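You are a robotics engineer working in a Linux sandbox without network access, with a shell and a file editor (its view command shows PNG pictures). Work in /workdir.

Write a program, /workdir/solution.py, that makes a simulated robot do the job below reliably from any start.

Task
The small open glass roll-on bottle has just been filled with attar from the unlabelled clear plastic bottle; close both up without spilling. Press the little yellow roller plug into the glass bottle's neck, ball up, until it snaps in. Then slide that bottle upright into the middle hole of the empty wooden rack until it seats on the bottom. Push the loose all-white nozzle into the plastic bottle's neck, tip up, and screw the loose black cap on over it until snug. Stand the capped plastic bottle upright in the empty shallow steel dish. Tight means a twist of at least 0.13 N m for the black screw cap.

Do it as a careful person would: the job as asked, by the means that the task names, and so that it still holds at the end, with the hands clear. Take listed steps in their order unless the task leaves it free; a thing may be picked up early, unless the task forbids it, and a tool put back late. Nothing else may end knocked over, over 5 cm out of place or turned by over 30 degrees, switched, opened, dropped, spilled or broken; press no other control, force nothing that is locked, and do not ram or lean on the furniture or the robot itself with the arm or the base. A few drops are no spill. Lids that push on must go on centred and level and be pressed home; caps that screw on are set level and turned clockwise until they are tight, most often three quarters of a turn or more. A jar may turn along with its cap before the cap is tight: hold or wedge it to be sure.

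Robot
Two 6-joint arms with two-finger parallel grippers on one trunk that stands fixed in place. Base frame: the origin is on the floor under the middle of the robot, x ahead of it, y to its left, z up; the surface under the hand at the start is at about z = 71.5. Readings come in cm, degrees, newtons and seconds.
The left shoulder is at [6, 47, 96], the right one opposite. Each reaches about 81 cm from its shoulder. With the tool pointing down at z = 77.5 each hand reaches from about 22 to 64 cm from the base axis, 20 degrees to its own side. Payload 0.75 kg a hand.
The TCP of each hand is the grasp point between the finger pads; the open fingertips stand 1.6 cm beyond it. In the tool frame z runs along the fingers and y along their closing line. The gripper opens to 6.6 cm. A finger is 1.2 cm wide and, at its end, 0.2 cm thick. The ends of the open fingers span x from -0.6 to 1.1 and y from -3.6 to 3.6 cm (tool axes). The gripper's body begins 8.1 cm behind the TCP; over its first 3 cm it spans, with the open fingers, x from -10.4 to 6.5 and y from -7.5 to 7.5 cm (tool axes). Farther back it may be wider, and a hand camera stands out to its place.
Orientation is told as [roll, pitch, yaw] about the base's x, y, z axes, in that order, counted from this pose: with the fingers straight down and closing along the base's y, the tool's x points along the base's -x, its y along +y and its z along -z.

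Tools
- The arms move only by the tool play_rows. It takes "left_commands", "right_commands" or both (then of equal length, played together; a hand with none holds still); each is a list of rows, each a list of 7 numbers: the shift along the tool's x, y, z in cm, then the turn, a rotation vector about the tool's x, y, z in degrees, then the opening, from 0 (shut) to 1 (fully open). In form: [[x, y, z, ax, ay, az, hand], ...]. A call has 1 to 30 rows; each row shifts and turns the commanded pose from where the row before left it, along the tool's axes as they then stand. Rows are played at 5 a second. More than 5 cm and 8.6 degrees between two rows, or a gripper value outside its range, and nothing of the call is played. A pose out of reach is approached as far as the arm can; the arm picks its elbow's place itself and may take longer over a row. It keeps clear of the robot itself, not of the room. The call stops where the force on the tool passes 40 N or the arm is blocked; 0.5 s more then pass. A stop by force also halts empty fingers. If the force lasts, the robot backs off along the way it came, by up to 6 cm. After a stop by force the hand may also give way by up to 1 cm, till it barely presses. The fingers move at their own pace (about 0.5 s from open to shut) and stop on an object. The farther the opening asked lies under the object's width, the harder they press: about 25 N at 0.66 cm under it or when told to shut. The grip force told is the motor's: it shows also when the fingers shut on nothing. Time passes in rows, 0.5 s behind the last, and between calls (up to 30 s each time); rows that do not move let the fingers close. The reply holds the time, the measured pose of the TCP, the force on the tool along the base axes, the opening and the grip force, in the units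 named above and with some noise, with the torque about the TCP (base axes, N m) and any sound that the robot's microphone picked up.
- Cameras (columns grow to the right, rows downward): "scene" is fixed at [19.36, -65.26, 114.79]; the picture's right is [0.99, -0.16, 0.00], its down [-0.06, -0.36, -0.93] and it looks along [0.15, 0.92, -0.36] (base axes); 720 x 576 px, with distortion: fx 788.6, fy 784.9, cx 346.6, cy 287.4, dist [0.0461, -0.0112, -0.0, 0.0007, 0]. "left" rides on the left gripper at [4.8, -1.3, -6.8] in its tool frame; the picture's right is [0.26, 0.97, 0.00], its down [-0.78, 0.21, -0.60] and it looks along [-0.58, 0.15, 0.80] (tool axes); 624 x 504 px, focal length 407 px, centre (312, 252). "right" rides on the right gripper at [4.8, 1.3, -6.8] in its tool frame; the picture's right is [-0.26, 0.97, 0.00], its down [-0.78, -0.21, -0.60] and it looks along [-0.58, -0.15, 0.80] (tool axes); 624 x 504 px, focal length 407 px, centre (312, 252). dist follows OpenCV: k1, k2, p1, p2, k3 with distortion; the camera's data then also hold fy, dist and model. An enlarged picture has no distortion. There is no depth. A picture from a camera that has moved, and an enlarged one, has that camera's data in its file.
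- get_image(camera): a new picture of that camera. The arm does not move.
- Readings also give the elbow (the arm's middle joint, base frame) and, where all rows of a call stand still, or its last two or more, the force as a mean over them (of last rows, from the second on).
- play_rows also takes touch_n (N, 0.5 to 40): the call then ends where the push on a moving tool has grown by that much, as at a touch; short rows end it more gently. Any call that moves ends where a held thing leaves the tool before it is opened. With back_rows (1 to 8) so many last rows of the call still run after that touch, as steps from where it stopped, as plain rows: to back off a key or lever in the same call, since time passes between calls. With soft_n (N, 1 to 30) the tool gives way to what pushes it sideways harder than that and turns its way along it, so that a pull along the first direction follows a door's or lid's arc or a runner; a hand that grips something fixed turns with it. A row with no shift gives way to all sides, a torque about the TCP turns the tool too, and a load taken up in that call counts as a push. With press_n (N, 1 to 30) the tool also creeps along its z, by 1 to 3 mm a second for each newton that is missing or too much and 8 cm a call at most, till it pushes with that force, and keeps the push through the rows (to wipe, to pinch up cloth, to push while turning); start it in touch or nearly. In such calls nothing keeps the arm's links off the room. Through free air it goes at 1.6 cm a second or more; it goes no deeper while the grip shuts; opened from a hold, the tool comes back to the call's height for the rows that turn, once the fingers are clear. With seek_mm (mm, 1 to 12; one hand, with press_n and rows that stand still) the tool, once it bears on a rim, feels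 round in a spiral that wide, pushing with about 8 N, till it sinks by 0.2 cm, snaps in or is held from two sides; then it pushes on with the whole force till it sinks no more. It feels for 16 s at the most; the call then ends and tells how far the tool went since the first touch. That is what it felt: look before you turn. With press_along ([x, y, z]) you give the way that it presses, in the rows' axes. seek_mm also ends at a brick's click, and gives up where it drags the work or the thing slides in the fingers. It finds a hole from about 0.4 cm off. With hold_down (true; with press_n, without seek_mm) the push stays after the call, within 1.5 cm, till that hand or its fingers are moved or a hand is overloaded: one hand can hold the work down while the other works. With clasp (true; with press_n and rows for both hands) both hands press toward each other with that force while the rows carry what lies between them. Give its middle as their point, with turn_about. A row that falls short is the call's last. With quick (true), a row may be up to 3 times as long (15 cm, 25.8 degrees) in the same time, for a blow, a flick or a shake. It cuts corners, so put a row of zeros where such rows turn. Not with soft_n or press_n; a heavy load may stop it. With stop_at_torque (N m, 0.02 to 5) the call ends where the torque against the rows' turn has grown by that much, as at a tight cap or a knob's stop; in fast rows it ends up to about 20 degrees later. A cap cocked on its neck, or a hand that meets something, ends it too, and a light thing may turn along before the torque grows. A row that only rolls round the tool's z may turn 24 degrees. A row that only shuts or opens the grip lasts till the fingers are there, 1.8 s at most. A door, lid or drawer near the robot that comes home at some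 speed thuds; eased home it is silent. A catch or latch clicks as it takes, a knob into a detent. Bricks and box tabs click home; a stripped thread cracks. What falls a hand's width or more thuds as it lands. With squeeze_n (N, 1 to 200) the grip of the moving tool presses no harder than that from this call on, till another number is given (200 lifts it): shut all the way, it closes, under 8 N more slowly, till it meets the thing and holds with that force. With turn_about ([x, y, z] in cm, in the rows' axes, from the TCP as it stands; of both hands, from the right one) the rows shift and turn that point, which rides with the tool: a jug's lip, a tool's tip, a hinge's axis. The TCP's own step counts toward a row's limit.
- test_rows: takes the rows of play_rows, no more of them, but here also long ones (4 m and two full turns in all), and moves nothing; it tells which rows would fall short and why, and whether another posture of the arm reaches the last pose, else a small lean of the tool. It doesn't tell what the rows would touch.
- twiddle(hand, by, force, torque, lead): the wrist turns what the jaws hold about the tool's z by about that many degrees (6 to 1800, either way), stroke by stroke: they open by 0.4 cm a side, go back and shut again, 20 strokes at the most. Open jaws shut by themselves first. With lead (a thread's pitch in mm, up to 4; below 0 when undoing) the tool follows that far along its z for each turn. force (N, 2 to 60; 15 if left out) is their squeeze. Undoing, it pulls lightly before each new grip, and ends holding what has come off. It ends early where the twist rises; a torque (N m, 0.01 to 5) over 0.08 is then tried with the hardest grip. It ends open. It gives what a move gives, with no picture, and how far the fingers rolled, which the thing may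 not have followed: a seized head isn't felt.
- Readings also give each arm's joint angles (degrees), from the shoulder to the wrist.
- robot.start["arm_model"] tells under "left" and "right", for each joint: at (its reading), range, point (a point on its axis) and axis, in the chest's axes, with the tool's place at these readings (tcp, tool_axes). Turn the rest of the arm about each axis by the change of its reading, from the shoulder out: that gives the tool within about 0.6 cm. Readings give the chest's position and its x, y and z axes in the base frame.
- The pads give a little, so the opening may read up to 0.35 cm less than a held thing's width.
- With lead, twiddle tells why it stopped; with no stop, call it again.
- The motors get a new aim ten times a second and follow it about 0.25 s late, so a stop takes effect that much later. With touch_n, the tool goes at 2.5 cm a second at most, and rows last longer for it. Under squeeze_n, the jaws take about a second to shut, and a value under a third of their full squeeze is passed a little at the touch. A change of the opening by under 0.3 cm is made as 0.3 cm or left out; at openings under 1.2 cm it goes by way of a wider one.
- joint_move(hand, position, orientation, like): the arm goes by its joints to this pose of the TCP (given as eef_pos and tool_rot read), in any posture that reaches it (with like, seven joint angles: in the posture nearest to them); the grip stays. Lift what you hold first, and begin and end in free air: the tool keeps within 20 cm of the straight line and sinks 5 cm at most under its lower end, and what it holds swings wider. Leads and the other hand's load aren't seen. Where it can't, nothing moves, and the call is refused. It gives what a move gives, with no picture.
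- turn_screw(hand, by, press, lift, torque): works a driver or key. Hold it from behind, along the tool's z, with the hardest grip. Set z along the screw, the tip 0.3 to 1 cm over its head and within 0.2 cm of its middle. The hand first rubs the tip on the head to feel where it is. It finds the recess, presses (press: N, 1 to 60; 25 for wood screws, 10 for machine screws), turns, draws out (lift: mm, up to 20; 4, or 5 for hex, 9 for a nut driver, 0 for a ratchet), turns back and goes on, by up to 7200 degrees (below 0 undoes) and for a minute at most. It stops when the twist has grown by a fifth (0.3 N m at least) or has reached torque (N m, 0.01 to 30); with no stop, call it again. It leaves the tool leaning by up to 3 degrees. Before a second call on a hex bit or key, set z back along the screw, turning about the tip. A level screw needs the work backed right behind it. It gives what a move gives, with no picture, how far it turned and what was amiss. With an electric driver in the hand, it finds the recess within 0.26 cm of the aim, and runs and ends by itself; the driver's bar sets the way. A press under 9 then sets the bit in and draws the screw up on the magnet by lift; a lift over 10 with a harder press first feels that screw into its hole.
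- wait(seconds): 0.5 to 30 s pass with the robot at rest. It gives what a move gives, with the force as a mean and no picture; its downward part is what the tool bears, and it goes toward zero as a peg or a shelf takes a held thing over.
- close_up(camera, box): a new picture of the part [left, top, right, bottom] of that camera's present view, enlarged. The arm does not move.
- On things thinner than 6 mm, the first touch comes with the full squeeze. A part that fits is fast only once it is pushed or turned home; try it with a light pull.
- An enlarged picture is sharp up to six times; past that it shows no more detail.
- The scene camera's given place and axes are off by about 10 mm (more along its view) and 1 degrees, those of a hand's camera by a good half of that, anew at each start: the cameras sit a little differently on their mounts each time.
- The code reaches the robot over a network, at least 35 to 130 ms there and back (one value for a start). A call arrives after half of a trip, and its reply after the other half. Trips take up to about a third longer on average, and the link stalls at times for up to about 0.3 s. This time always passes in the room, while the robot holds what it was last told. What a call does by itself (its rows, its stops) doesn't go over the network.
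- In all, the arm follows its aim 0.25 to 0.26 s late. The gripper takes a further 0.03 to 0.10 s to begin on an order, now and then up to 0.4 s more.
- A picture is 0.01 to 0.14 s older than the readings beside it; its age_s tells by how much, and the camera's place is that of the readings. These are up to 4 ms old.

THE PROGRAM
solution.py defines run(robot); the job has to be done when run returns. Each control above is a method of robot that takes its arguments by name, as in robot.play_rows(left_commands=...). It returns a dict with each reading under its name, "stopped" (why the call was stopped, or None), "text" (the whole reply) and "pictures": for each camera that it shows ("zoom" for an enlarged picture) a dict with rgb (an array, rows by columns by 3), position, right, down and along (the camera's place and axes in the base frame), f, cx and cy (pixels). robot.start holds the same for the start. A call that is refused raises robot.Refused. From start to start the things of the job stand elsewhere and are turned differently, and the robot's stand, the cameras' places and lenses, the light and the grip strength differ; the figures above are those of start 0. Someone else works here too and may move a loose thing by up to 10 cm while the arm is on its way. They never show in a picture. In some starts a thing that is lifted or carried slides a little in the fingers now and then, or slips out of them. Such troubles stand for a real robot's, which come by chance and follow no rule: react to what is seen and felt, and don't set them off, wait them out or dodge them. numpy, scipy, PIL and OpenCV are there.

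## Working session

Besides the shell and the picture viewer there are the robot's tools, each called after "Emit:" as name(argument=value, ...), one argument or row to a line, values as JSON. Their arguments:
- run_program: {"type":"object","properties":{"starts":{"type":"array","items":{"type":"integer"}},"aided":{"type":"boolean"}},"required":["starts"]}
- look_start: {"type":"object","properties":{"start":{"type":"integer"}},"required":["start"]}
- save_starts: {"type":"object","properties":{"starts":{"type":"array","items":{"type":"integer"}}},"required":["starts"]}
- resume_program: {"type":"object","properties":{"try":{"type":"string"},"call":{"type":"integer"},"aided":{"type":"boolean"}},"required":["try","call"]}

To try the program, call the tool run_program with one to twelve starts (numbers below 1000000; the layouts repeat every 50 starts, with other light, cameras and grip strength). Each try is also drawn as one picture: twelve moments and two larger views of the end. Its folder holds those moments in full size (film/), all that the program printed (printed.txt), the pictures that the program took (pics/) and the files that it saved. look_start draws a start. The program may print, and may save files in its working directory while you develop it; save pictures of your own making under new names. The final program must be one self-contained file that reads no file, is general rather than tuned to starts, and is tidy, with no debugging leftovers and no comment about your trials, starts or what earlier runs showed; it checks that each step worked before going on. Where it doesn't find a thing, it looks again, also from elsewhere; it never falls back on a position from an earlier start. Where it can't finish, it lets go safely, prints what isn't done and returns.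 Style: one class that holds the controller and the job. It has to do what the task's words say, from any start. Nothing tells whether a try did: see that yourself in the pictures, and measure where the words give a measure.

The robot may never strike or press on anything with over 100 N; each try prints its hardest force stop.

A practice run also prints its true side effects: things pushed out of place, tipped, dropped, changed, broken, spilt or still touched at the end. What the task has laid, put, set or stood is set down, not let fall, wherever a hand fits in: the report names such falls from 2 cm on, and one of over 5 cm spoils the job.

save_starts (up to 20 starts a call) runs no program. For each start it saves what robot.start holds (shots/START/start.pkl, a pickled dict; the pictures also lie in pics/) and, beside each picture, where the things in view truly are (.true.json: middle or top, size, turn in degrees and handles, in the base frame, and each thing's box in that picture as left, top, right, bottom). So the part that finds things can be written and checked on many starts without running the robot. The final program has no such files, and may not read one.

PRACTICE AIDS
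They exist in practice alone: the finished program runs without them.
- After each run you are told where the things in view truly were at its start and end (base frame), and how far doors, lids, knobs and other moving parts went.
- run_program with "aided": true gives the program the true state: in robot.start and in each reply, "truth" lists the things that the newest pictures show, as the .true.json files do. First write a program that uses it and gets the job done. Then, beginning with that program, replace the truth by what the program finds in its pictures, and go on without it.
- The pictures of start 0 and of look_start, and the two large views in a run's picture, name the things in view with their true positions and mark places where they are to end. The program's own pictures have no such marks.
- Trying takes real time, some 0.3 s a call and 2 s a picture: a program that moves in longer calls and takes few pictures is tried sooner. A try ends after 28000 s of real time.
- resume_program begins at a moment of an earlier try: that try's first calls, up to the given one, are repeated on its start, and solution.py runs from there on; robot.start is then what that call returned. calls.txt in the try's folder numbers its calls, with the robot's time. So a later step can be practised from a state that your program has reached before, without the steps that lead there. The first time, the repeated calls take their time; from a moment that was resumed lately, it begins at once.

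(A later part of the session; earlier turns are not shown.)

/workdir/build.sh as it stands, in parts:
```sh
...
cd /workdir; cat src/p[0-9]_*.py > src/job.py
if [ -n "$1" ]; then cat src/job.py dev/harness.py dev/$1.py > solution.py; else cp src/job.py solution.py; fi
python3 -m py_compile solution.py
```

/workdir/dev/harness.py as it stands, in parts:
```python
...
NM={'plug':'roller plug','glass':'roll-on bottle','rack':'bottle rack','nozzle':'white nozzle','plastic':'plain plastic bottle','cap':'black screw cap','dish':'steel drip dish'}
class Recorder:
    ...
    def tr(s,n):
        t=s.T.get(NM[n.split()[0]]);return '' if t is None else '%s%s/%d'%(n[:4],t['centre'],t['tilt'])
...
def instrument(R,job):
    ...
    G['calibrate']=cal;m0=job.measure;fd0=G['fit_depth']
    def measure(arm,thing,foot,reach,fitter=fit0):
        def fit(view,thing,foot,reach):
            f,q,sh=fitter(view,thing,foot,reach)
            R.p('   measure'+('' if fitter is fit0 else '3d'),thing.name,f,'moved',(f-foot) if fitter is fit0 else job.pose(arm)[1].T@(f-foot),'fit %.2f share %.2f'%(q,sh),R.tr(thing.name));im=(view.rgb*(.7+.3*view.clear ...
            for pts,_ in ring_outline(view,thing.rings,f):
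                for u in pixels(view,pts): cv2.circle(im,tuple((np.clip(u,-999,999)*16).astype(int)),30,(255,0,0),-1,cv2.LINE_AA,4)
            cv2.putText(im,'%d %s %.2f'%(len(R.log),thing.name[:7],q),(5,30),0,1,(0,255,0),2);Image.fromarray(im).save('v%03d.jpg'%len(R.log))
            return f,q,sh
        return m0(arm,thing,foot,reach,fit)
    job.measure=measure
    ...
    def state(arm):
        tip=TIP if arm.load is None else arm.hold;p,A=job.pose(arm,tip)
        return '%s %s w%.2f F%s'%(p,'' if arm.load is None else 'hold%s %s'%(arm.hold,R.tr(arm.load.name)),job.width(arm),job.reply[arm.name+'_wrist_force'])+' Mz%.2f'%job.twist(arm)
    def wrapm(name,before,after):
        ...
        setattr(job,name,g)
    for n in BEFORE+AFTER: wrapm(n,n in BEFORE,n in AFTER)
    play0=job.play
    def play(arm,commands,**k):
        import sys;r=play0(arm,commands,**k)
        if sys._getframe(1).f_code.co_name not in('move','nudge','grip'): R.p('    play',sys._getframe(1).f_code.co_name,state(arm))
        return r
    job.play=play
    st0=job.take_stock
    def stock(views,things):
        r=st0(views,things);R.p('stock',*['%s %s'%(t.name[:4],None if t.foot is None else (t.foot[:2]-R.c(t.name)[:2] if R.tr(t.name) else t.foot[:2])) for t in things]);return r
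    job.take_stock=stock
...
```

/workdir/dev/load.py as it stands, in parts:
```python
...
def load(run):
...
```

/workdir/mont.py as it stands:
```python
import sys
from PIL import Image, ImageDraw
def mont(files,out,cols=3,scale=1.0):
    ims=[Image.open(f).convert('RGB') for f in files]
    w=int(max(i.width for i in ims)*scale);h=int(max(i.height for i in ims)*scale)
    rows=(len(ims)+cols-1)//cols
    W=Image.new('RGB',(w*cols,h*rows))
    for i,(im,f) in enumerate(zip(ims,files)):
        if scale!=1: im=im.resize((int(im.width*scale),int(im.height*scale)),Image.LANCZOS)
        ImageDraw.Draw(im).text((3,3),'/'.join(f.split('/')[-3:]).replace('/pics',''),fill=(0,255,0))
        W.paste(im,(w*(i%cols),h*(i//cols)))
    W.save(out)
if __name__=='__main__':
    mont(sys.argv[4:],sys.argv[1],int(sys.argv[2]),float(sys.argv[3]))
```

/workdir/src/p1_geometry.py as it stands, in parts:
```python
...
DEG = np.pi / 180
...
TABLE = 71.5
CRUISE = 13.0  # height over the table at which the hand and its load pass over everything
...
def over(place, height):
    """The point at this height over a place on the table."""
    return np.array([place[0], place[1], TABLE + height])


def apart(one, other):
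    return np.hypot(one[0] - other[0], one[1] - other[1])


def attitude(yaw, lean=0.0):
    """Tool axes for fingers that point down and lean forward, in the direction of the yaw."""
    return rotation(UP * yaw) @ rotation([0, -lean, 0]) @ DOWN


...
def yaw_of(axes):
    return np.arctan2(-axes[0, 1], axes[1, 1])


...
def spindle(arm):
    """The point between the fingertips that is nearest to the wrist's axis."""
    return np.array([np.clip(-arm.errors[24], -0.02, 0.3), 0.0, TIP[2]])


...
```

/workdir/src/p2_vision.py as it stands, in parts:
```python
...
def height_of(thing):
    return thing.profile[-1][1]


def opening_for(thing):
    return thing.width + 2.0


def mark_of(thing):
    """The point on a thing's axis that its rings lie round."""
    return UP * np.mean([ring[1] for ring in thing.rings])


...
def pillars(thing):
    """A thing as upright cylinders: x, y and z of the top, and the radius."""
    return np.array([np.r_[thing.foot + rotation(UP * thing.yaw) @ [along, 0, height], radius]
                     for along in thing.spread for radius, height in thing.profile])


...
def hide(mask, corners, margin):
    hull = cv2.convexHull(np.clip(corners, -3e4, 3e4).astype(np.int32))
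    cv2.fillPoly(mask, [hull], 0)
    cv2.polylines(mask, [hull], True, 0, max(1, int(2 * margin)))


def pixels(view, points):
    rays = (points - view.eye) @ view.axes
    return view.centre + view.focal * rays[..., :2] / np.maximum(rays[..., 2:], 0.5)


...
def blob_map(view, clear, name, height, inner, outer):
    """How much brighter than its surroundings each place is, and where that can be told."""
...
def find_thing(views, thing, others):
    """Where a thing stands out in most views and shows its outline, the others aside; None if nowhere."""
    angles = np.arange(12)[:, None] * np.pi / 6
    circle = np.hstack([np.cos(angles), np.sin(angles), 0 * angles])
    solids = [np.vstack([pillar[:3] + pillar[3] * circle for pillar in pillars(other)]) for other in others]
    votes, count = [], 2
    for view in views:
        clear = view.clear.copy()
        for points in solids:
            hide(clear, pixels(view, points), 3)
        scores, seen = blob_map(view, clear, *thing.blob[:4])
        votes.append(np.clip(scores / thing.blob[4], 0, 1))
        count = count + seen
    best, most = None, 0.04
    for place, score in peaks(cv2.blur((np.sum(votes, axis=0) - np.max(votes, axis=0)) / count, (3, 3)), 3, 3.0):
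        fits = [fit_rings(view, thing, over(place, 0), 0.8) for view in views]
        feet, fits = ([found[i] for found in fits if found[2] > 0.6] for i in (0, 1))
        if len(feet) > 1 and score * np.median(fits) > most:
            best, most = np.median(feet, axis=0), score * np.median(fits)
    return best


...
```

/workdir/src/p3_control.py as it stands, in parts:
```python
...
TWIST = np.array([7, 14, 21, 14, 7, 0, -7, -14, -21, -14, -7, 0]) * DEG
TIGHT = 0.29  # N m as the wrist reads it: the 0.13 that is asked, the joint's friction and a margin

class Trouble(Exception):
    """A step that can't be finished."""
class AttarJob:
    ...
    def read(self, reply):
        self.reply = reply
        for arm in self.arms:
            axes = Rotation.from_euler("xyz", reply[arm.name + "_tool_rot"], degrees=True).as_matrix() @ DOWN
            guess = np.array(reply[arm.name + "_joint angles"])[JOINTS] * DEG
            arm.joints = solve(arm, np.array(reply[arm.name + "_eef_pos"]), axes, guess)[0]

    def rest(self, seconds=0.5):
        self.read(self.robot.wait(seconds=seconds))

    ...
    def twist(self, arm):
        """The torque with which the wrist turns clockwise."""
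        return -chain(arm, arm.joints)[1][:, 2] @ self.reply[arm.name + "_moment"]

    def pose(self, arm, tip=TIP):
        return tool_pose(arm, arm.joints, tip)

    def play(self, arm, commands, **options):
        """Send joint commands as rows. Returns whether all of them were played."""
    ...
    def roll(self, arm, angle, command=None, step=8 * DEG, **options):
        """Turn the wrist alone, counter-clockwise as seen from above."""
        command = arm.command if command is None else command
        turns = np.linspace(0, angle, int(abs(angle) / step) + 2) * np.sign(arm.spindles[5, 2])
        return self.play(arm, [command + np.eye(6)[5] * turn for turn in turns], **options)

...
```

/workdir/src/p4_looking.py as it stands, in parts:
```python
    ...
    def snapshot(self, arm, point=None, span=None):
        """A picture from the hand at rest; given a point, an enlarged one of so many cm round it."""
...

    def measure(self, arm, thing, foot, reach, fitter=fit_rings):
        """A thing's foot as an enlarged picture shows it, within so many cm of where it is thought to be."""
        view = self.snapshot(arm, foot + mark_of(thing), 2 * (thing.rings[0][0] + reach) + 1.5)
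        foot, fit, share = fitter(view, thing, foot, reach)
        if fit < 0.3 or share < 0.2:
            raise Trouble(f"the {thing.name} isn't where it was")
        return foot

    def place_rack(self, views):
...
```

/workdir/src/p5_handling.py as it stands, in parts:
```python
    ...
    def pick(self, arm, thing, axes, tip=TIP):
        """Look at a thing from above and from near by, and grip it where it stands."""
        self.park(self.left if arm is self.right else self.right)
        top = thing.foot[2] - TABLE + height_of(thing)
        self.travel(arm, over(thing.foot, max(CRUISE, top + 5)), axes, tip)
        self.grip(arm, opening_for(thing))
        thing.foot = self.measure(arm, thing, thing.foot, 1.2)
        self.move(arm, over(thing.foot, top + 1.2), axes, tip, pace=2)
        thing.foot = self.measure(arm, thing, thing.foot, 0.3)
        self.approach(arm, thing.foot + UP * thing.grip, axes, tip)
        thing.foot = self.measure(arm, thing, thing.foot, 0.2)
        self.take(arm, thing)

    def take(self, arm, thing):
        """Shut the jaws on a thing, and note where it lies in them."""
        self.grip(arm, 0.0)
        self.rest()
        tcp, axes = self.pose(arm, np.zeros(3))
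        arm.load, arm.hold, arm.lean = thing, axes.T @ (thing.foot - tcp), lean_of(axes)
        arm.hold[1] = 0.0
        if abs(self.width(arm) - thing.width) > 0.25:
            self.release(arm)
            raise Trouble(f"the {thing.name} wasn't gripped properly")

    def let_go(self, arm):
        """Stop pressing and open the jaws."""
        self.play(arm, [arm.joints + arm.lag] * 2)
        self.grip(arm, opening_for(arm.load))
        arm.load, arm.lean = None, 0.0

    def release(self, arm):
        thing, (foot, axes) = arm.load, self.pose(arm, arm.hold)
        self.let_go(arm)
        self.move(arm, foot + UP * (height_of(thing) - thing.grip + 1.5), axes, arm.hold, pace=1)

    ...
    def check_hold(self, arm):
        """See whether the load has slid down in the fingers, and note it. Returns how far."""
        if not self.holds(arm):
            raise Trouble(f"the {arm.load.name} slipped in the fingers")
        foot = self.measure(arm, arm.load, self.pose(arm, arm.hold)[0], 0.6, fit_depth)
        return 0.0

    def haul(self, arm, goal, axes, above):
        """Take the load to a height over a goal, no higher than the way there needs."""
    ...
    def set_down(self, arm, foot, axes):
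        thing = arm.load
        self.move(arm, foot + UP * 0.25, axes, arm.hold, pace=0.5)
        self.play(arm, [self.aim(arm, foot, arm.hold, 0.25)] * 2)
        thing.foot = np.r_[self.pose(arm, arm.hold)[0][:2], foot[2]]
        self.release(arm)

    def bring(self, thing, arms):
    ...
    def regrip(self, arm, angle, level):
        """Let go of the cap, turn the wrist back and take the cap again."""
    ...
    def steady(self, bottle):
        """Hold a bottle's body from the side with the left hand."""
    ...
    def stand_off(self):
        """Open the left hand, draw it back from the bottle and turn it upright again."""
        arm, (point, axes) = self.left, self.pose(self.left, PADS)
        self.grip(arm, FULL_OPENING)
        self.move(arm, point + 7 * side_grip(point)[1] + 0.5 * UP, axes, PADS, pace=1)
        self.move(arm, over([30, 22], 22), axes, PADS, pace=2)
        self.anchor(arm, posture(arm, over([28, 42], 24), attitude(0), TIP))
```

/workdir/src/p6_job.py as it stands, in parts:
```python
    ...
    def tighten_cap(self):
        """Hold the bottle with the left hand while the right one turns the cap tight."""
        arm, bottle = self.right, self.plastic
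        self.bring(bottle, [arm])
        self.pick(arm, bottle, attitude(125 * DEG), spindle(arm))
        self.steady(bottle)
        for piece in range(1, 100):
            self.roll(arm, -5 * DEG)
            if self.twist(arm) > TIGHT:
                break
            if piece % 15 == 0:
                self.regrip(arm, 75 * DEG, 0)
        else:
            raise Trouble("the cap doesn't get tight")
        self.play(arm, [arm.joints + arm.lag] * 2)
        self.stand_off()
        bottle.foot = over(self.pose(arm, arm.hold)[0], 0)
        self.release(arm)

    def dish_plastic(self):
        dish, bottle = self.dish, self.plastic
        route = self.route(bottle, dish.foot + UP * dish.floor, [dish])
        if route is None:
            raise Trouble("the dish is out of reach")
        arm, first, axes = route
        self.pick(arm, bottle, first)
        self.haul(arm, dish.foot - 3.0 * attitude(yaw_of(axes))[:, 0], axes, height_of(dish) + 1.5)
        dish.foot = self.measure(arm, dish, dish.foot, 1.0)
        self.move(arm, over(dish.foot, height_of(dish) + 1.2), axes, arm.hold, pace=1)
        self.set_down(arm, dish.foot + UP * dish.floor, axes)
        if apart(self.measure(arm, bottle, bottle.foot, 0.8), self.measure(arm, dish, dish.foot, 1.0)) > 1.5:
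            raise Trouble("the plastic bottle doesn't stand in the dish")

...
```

```bash
cd /workdir && python3 mont.py m1.png 4 0.6 runs/036_start2/pics/340_zoom.png runs/036_start2/pics/353_zoom.png runs/036_start2/v350.jpg runs/036_start2/v360.jpg
```

```text
(no output)
```

View /workdir/m1.png

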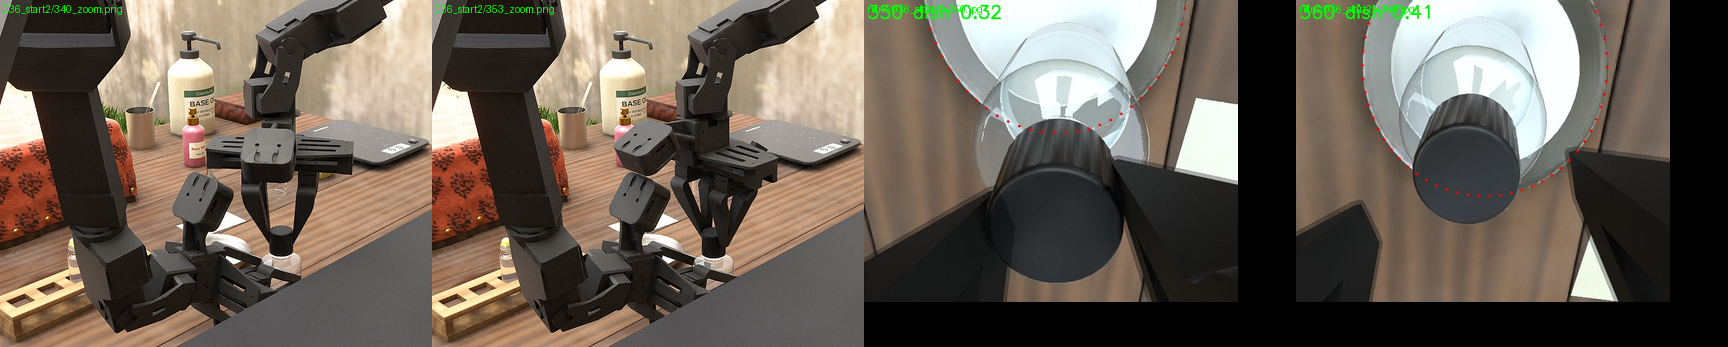

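```bash
cd /workdir
cat > dev/ed.py <<'E'
def sub(p,*pairs):
    p='/workdir/'+p;s=open(p).read()
    for a,b in pairs:
        assert s.count(a)==1,(p,a,s.count(a));s=s.replace(a,b)
    open(p,'w').write(s)
def cut(p,a,b,new):
    p='/workdir/'+p;s=open(p).read();i=s.index(a);j=s.index(b,i) if b else len(s);open(p,'w').write(s[:i]+new+s[j:])
E
cd dev; python3 - <<'E'
from ed import *
sub('src/p2_vision.py',('''def pixels(view, points):''','''def cover(view, mask, things):
    """A copy of a view's mask that leaves out these things too."""
    mask, angles = mask.copy(), np.arange(12) * np.pi / 6
    circle = np.c_[np.cos(angles), np.sin(angles), 0 * angles]
    for thing in things:
        hide(mask, pixels(view, np.vstack([pillar[:3] + pillar[3] * circle for pillar in pillars(thing)])), 3)
    return mask


def pixels(view, points):'''),
('''    angles = np.arange(12)[:, None] * np.pi / 6
    circle = np.hstack([np.cos(angles), np.sin(angles), 0 * angles])
    solids = [np.vstack([pillar[:3] + pillar[3] * circle for pillar in pillars(other)]) for other in others]
''',''),
('''        clear = view.clear.copy()
        for points in solids:
            hide(clear, pixels(view, points), 3)
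        scores, seen = blob_map(view, clear, *thing.blob[:4])
''','''        scores, seen = blob_map(view, cover(view, others), *thing.blob[:4])
'''),('def cover(view, mask, things):','def cover(view, things):'),('mask, angles = mask.copy(),','mask, angles = view.clear.copy(),'),
('def opening_for(thing):','''def top_of(thing):
    """The height of a thing's top over the table."""
    return thing.foot[2] - TABLE + height_of(thing)


def opening_for(thing):'''))
sub('src/p3_control.py',('''axes, guess)[0]
''','''axes, guess)[0]
            if arm.load is not None:
                arm.load.foot = self.pose(arm, arm.hold)[0]
'''),("TIGHT = 0.29 ","TIGHT = 0.35 "))
sub('src/p4_looking.py',('''        foot, fit, share = fitter(''','''        view.clear = cover(view, [other for other in self.things if top_of(other) > top_of(thing) + 1])
        foot, fit, share = fitter('''),
("def measure(self, arm, thing, foot, reach, fitter=fit_rings):","def measure(self, arm, thing, reach, fitter=fit_rings):"),
("view = self.snapshot(arm, foot + mark_of(thing),","view = self.snapshot(arm, thing.foot + mark_of(thing),"),
("fitter(view, thing, foot, reach)","fitter(view, thing, thing.foot, reach)"),
('''isn't where it was")
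        return foot
''','''isn't where it was")
        thing.foot = foot
'''),('''"""A thing's foot as an enlarged picture shows it, within so many cm of where it is thought to be."""''','''"""Correct a thing's place by up to so many cm, from an enlarged picture."""'''))
import re
for p in ('src/p5_handling.py','src/p6_job.py'):
    s=open('/workdir/'+p).read()
    s=re.sub(r'(\w+)\.foot = self\.measure\(arm, \1, \1\.foot, ',r'self.measure(arm, \1, ',s)
    s=s.replace("self.pose(arm, arm.hold)[0]","arm.load.foot")
    open('/workdir/'+p,'w').write(s)
sub('src/p5_handling.py',('''        top = thing.foot[2] - TABLE + height_of(thing)
''',''),("max(CRUISE, top + 5)","max(CRUISE, top_of(thing) + 5)"),("over(thing.foot, top + 1.2)","over(thing.foot, top_of(thing) + 1.2)"),
("        foot = self.measure(arm, arm.load, arm.load.foot, 0.6, fit_depth)\n","        self.measure(arm, arm.load, 0.6, fit_depth)\n"),
('''        thing.foot = np.r_[arm.load.foot[:2], foot[2]]
        self.release(arm)
''','''        self.release(arm)
        thing.foot[2] = foot[2]
'''),
('''        thing, foot = arm.load, over(arm.load.foot, level)
        self.let_go(arm)
        self.roll(arm, angle)
        thing.foot = self.measure(arm, thing, foot, 0.8)
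''','''        thing = arm.load
        self.let_go(arm)
        self.roll(arm, angle)
        thing.foot = over(thing.foot, level)
        self.measure(arm, thing, 0.8)
'''))
sub('src/p6_job.py',('''        bottle.foot = over(arm.load.foot, 0)
        self.release(arm)

    def tighten''','''        self.release(arm)
        bottle.foot = over(cap.foot, 0)

    def tighten'''),('''        self.haul(arm, dish.foot - 3.0 * attitude(yaw_of(axes))[:, 0], axes, height_of(dish) + 1.5)
''','''        self.haul(arm, dish.foot, axes, height_of(dish) + 1.5)
'''),('''        if apart(self.measure(arm, bottle, bottle.foot, 0.8), self.measure(arm, dish, dish.foot, 1.0)) > 1.5:
''','''        self.measure(arm, bottle, 0.8)
        self.measure(arm, dish, 1.0)
        if apart(bottle.foot, dish.foot) > 1.5:
'''))
cut('src/p6_job.py','        self.pick(arm, bottle, attitude(125','    def dish_plastic','''        self.pick(arm, bottle, attitude(135 * DEG), spindle(arm))
        self.steady(bottle)
        twists = [0.0]
        while np.mean(twists[-2:]) < TIGHT:
            if len(twists) > 160:
                raise Trouble("the cap doesn't get tight")
            if len(twists) % 13 == 0:
                self.regrip(arm, 135 * DEG - yaw_of(self.pose(arm)[1]), 0)
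            self.roll(arm, -3 * DEG)
            twists.append(self.twist(arm))
        self.play(arm, [arm.joints + arm.lag] * 2)
        self.stand_off()
        self.release(arm)
        bottle.foot[2] = TABLE

''')
sub('dev/harness.py',("def measure(arm,thing,foot,reach,fitter=fit0):","def measure(arm,thing,reach,fitter=fit0):"),("return m0(arm,thing,foot,reach,fit)","return m0(arm,thing,reach,fit)"),
("        p,A=job.pose(arm,tip)\n" if 0 else "    st0=job.take_stock\n","""    read0=job.read;W={}
    def read(reply):
        read0(reply)
        for n in NM:
            t=R.T.get(NM[n])
            if t is None: continue
            c=np.array(t['centre']);held=[a for a in job.arms if a.load is not None and a.load.name.split()[0]==n]
            if held:
                a=held[0];tcp,A=job.pose(a,np.zeros(3));h=A.T@(c-tcp);dz=t['foot_top_z'][0]-a.load.foot[2]
                if n in W and W[n][0] and abs(dz-W[n][2])>.19: R.p('!!SLID',n,'%.2f'%(dz-W[n][2]),state(a))
                W[n]=(1,c,dz,t['tilt'])
            else:
                if n in W and not W[n][0] and (np.linalg.norm(c-W[n][1])>1.5 or abs(t['tilt']-W[n][3])>15) and all(a.load is None or a.load.name[:2]+n[:2] not in('glpl','plno','plca') for a in job.arms): R.p('!!MOVED',n,W[n][1],R.tr(n),*[job.pose(a)[0] for a in job.arms])
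                W[n]=(0,c,0,t['tilt'])
    job.read=read
    st0=job.take_stock
"""))
E
cd ..; ./build.sh x_a; grep -n "self.measure" src/p5*.py src/p6*.py
```

```text
src/p5_handling.py:76:        self.measure(arm, thing, 1.2)
src/p5_handling.py:78:        self.measure(arm, thing, 0.3)
src/p5_handling.py:80:        self.measure(arm, thing, 0.2)
src/p5_handling.py:112:        self.measure(arm, arm.load, 0.6, fit_depth)
src/p5_handling.py:152:            self.measure(arm, bottle, 1.2)
src/p5_handling.py:154:            self.measure(arm, bottle, 0.3)
src/p5_handling.py:206:        self.measure(arm, thing, 0.8)
src/p6_job.py:30:        self.measure(arm, glass, 0.6)
src/p6_job.py:86:        self.measure(arm, dish, 1.0)
src/p6_job.py:89:        self.measure(arm, bottle, 0.8)
src/p6_job.py:90:        self.measure(arm, dish, 1.0)
```

Emit:
run_program(
  starts=[200,201,203,204,205,208],
  aided=true,
)

```text
start 200: the program ran to its end; ended at 863 s after 663 calls; force stops 0; side effects: none; picture: runs/037_start200/film.png
truly, at the start (base frame, cm): roller plug middle [43.0, 11.0, 72.3], turned -90.0 degrees; roll-on bottle middle [44.4, 16.1, 74.8], turned 35.0 degrees; third rack hole top [53.0, 11.0, 72.3], turned -90.0 degrees; plain plastic bottle middle [30.7, 6.2, 76.1], turned 74.0 degrees; steel drip dish middle [49.5, -6.0, 72.4], turned -90.0 degrees; white nozzle middle [38.0, 15.0, 72.6], turned -90.0 degrees; felt pen middle [56.4, 26.1, 71.9], turned 8.0 degrees; bottle rack middle [53.0, 11.0, 73.0], turned -90.0 degrees; syringe plunger middle [63.4, 25.4, 72.4], slid to -0.0 (shut 0.0, open 5.8); syringe middle [63.5, 27.2, 72.4], turned -96.0 degrees; black screw cap middle [38.0, -11.0, 72.8], turned -90.0 degrees; gold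 cap middle [55.0, 50.2, 73.0], turned -90.0 degrees; gold cap middle [57.5, 51.0, 73.0], turned -90.0 degrees; gold cap middle [56.0, 53.1, 73.0], turned -90.0 degrees; gold cap middle [60.0, 50.2, 73.0], turned -90.0 degrees; steel cap dish middle [57.5, 51.0, 72.3], turned -90.0 degrees
truly, at the end (base frame, cm): roller plug middle [52.9, 11.0, 78.9], turned 155.0 degrees; roll-on bottle middle [52.9, 11.0, 75.6], turned 48.0 degrees; third rack hole top [53.0, 10.9, 72.3], turned -90.0 degrees; plain plastic bottle middle [28.3, 1.4, 76.1], turned 49.0 degrees; steel drip dish middle [49.5, -6.0, 72.4], turned -90.0 degrees; tester card middle [36.0, -50.0, 71.5], turned -90.0 degrees; gold cap middle [55.0, 50.2, 73.0], turned -90.0 degrees; gold cap middle [56.0, 53.1, 73.0], turned -90.0 degrees; gold cap middle [57.5, 51.0, 73.0], turned -90.0 degrees; steel cap dish middle [57.5, 51.0, 72.3], turned -90.0 degrees; gold cap middle [59.0, 53.1, 73.0], turned -90.0 degrees; gold cap middle [60.0, 50.2, 73.0], turned -90.0 degrees; small glass beaker middle [59.0, -28.0, 74.4], turned -90.0 degrees; sponge middle [61.0, -39.5, 72.8]; felt pen middle [56.4, 26.1, 71.9], turned 8.0 degrees; black screw cap middle [27.4, -6.0, 72.8], turned -82.0 degrees
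truly, parts that move: syringe plunger slides from 0 (shut) to 58 (open) mm: -0 at the start, -0 to -0 on the way, -0 at the end; kitchen scale tare button slides from 0 (shut) to 2 (open) mm: -0 at the start, -0 to -0 on the way, -0 at the end
Trouble: the cap isn't where it was.
Trouble: the cap isn't where it was.
Trouble: the cap isn't where it was.
Trouble: the cap isn't where it was.
Trouble: the cap isn't where it was.
Not done: screwing the cap on, tightening the cap, standing the bottle in the dish.

start 201: the program ran to its end; ended at 680 s after 546 calls; force stops 0; side effects: none; picture: runs/037_start201/film.png
truly, at the start (base frame, cm): roller plug middle [43.0, 6.0, 72.3], turned -90.0 degrees; roll-on bottle middle [30.8, 6.5, 74.8], turned 53.0 degrees; third rack hole top [53.0, 6.0, 72.3], turned -90.0 degrees; plain plastic bottle middle [32.1, -10.5, 76.1], turned 99.0 degrees; steel drip dish middle [49.2, -13.9, 72.4], turned -8.0 degrees; black screw cap middle [38.0, -16.0, 72.8], turned -90.0 degrees; white nozzle middle [38.0, 10.0, 72.6], turned -90.0 degrees; bottle rack middle [53.0, 6.0, 73.0], turned -90.0 degrees; tester card middle [58.0, -19.0, 71.5], turned -95.0 degrees; small glass beaker middle [59.0, -33.0, 74.4], turned -90.0 degrees; felt pen middle [56.4, 21.1, 71.9], turned 8.0 degrees
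truly, at the end (base frame, cm): roller plug middle [53.0, 5.9, 78.9], turned -43.0 degrees; roll-on bottle middle [53.0, 5.9, 75.6], turned 68.0 degrees; third rack hole top [53.1, 5.9, 72.3], turned -90.0 degrees; plain plastic bottle middle [28.4, -0.7, 76.1], turned 132.0 degrees; steel drip dish middle [49.2, -13.9, 72.4], turned -8.0 degrees; tester card middle [36.0, -55.0, 71.5], turned -90.0 degrees; black screw cap middle [38.0, -16.0, 72.8], turned -90.0 degrees; small glass beaker middle [59.0, -33.0, 74.4], turned -90.0 degrees; sponge middle [61.0, -44.5, 72.8]; kitchen scale tare button middle [54.9, -66.0, 73.4], slid to -0.0 (shut 0.0, open 0.2); white nozzle middle [28.4, -0.7, 80.8], turned -108.0 degrees
truly, parts that move: syringe plunger slides from 0 (shut) to 58 (open) mm: -0 at the start, -0 to -0 on the way, -0 at the end; kitchen scale tare button slides from 0 (shut) to 2 (open) mm: -0 at the start, -0 to -0 on the way, -0 at the end
Trouble: the nozzle didn't snap in.
Trouble: the nozzle isn't to be seen.
Trouble: the nozzle isn't to be seen.
Trouble: the nozzle isn't to be seen.
Trouble: the nozzle isn't to be seen.
Not done: pressing the nozzle in, screwing the cap on, tightening the cap, standing the bottle in the dish.

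start 203: the program ran to its end; ended at 661 s after 502 calls; force stops 0; side effects: none; picture: runs/037_start203/film.png
truly, at the start (base frame, cm): roller plug middle [38.0, 6.0, 72.3], turned -90.0 degrees; roll-on bottle middle [29.1, -11.7, 74.8], turned -118.0 degrees; third rack hole top [48.0, 6.0, 72.3], turned -90.0 degrees; plain plastic bottle middle [30.0, 0.8, 76.1], turned -68.0 degrees; steel drip dish middle [44.5, -11.0, 72.4], turned -90.0 degrees; white nozzle middle [33.0, 10.0, 72.6], turned -90.0 degrees; black screw cap middle [33.0, -16.0, 72.8], turned -90.0 degrees; bottle rack middle [48.0, 6.0, 73.0], turned -90.0 degrees; small glass beaker middle [54.0, -33.0, 74.4], turned -90.0 degrees; tester card middle [53.0, -19.0, 71.5], turned -95.0 degrees; felt pen middle [51.4, 21.1, 71.9], turned 8.0 degrees; syringe plunger middle [58.4, 20.3, 72.4], slid to -0.0 (shut 0.0, open 5.8); syringe middle [58.6, 22.2, 72.4], turned -96.0 degrees; small steel funnel middle [64.0, -28.5, 73.5], turned -90.0 degrees; sponge middle [56.0, -44.5, 72.8]
truly, at the end (base frame, cm): roller plug middle [38.0, 6.0, 72.3], turned -90.0 degrees; roll-on bottle middle [29.1, -11.7, 74.8], turned -118.0 degrees; third rack hole top [48.0, 6.0, 72.3], turned -90.0 degrees; plain plastic bottle middle [30.0, 0.8, 76.1], turned -68.0 degrees; steel drip dish middle [44.5, -11.0, 72.4], turned -90.0 degrees; tester card middle [31.0, -55.0, 71.5], turned -90.0 degrees; small glass beaker middle [54.0, -33.0, 74.4], turned -90.0 degrees; black screw cap middle [33.0, -16.0, 72.8], turned -90.0 degrees; sponge middle [56.0, -44.5, 72.8]; kitchen scale tare button middle [49.9, -66.0, 73.4], slid to -0.0 (shut 0.0, open 0.2); felt pen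 middle [51.4, 21.1, 71.9], turned 8.0 degrees; white nozzle middle [33.0, 10.0, 72.6], turned -90.0 degrees; tester card middle [53.0, -19.0, 71.5], turned -95.0 degrees; kitchen scale middle [58.5, -60.5, 72.4], turned -90.0 degrees; syringe middle [58.6, 22.2, 72.4], turned -96.0 degrees
truly, parts that move: syringe plunger slides from 0 (shut) to 58 (open) mm: -0 at the start, -0 to -0 on the way, -0 at the end; kitchen scale tare button slides from 0 (shut) to 2 (open) mm: -0 at the start, -0 to -0 on the way, -0 at the end; atomiser button slides from 0 (shut) to 6 (open) mm: -0 at the start, -0 to -0 on the way, -0 at the end
Trouble: the glass bottle isn't where it was.
Trouble: the glass bottle isn't where it was.
Trouble: the glass bottle isn't where it was.
Trouble: the glass bottle isn't where it was.
Trouble: the glass bottle isn't where it was.
Not done: pressing the roller plug in, racking the glass bottle, pressing the nozzle in, screwing the cap on, tightening the cap, standing the bottle in the dish.

start 204: the program ran to its end; ended at 660 s after 473 calls; force stops 0; side effects: none; picture: runs/037_start204/film.png
truly, at the start (base frame, cm): roller plug middle [38.0, 6.0, 72.3], turned -90.0 degrees; roll-on bottle middle [29.4, -10.9, 74.8], turned 150.0 degrees; third rack hole top [48.0, 6.0, 72.3], turned -90.0 degrees; plain plastic bottle middle [35.5, -10.7, 76.1], turned 174.0 degrees; steel drip dish middle [44.5, -11.0, 72.4], turned -90.0 degrees; black screw cap middle [33.0, -16.0, 72.8], turned -90.0 degrees; white nozzle middle [33.0, 10.0, 72.6], turned -90.0 degrees; tester card middle [53.0, -19.0, 71.5], turned -95.0 degrees; small glass beaker middle [54.0, -33.0, 74.4], turned -90.0 degrees; bottle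 rack middle [48.0, 6.0, 73.0], turned -90.0 degrees; small steel funnel middle [64.0, -28.5, 73.5], turned -90.0 degrees; felt pen middle [51.4, 21.1, 71.9], turned 8.0 degrees
truly, at the end (base frame, cm): roller plug middle [38.0, 6.0, 72.3], turned -90.0 degrees; roll-on bottle middle [29.4, -10.9, 74.8], turned 150.0 degrees; third rack hole top [48.0, 6.0, 72.3], turned -90.0 degrees; plain plastic bottle middle [35.5, -10.7, 76.1], turned 174.0 degrees; steel drip dish middle [44.5, -11.0, 72.4], turned -90.0 degrees; tester card middle [31.0, -55.0, 71.5], turned -90.0 degrees; black screw cap middle [33.0, -16.0, 72.8], turned -90.0 degrees; small glass beaker middle [54.0, -33.0, 74.4], turned -90.0 degrees; sponge middle [56.0, -44.5, 72.8]; felt pen middle [51.4, 21.1, 71.9], turned 8.0 degrees; white nozzle middle [33.0, 10.0, 72.6], turned -90.0 degrees; tester card middle [53.0, -19.0, 71.5], turned -95.0 degrees; kitchen scale middle [58.5, -60.5, 72.4], turned -90.0 degrees; syringe middle [58.6, 22.2, 72.4], turned -96.0 degrees
truly, parts that move: syringe plunger slides from 0 (shut) to 58 (open) mm: -0 at the start, -0 to -0 on the way, -0 at the end
Trouble: the glass bottle isn't where it was.
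Trouble: the glass bottle isn't where it was.
Trouble: the glass bottle isn't where it was.
Trouble: the glass bottle isn't where it was.
Trouble: the glass bottle isn't where it was.
Not done: pressing the roller plug in, racking the glass bottle, pressing the nozzle in, screwing the cap on, tightening the cap, standing the bottle in the dish.

start 205: the program ran to its end; ended at 1026 s after 785 calls; force stops 0; side effects: none; picture: runs/037_start205/film.png
truly, at the start (base frame, cm): roller plug middle [38.0, 11.0, 72.3], turned -90.0 degrees; roll-on bottle middle [34.5, 5.8, 74.8], turned -84.0 degrees; third rack hole top [48.0, 11.0, 72.3], turned -90.0 degrees; plain plastic bottle middle [41.1, -15.8, 76.1], turned -41.0 degrees; steel drip dish middle [44.5, -6.0, 72.4], turned -90.0 degrees; white nozzle middle [33.0, 15.0, 72.6], turned -90.0 degrees; black screw cap middle [33.0, -11.0, 72.8], turned -90.0 degrees; bottle rack middle [48.0, 11.0, 73.0], turned -90.0 degrees; felt pen middle [51.4, 26.1, 71.9], turned 8.0 degrees; syringe plunger middle [58.4, 25.4, 72.4], slid to -0.0 (shut 0.0, open 5.8); syringe middle [58.5, 27.2, 72.4], turned -96.0 degrees
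truly, at the end (base frame, cm): roller plug middle [48.0, 10.9, 78.9], turned -34.0 degrees; roll-on bottle middle [48.0, 10.9, 75.6], turned -69.0 degrees; third rack hole top [48.1, 10.9, 72.3], turned -90.0 degrees; plain plastic bottle middle [30.8, 0.1, 76.1], turned -25.0 degrees; steel drip dish middle [44.5, -6.0, 72.4], turned -90.0 degrees; tester card middle [31.0, -50.0, 71.5], turned -90.0 degrees; sponge middle [56.0, -39.5, 72.8]; small glass beaker middle [54.0, -28.0, 74.4], turned -90.0 degrees; kitchen scale middle [58.5, -55.5, 72.4], turned -90.0 degrees; black screw cap middle [29.0, -6.8, 72.8], turned -53.0 degrees; bottle rack middle [48.1, 10.9, 73.0], turned -90.0 degrees
truly, parts that move: syringe plunger slides from 0 (shut) to 58 (open) mm: -0 at the start, -0 to -0 on the way, -0 at the end; kitchen scale tare button slides from 0 (shut) to 2 (open) mm: -0 at the start, -0 to -0 on the way, -0 at the end
Trouble: the plug wasn't gripped properly.
Trouble: the cap isn't where it was.
Trouble: the cap isn't where it was.
Trouble: the cap isn't where it was.
Trouble: the cap isn't where it was.
Trouble: the cap isn't where it was.
Not done: screwing the cap on, tightening the cap, standing the bottle in the dish.

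start 208: the program ran to its end; ended at 699 s after 549 calls; force stops 0; side effects: none; picture: runs/037_start208/film.png
truly, at the start (base frame, cm): roller plug middle [48.0, 11.0, 72.3], turned -90.0 degrees; roll-on bottle middle [35.5, 8.8, 74.8], turned -27.0 degrees; third rack hole top [58.0, 11.0, 72.3], turned -90.0 degrees; plain plastic bottle middle [31.8, -7.1, 76.1], turned -168.0 degrees; steel drip dish middle [54.5, -6.0, 72.4], turned -90.0 degrees; white nozzle middle [43.0, 15.0, 72.6], turned -90.0 degrees; black screw cap middle [43.0, -11.0, 72.8], turned -90.0 degrees; bottle rack middle [58.0, 11.0, 73.0], turned -90.0 degrees; felt pen middle [61.4, 26.1, 71.9], turned 8.0 degrees
truly, at the end (base frame, cm): roller plug middle [57.8, 11.1, 78.9], turned -30.0 degrees; roll-on bottle middle [57.8, 11.1, 75.6], turned 0.0 degrees; third rack hole top [57.7, 11.2, 72.3], turned -90.0 degrees; plain plastic bottle middle [31.8, -7.1, 76.1], turned -168.0 degrees; steel drip dish middle [54.5, -6.0, 72.4], turned -90.0 degrees; tester card middle [41.0, -50.0, 71.5], turned -90.0 degrees; white nozzle middle [43.0, 15.0, 72.6], turned -90.0 degrees; black screw cap middle [43.0, -11.0, 72.8], turned -90.0 degrees; kitchen scale tare button middle [59.9, -61.0, 73.4], slid to -0.0 (shut 0.0, open 0.2); small glass beaker middle [64.0, -28.0, 74.4], turned -90.0 degrees; felt pen middle [61.4, 26.1, 71.9], turned 8.0 degrees
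truly, parts that move: syringe plunger slides from 0 (shut) to 58 (open) mm: -0 at the start, -0 to -0 on the way, -0 at the end; kitchen scale tare button slides from 0 (shut) to 2 (open) mm: -0 at the start, -0 to -0 on the way, -0 at the end
Trouble: the plug isn't where it was.
Trouble: there is no free place for the plastic bottle.
Trouble: there is no free place for the plastic bottle.
Trouble: there is no free place for the plastic bottle.
Trouble: there is no free place for the plastic bottle.
Trouble: there is no free place for the plastic bottle.
Not done: pressing the nozzle in, screwing the cap on, tightening the cap, standing the bottle in the dish.
```

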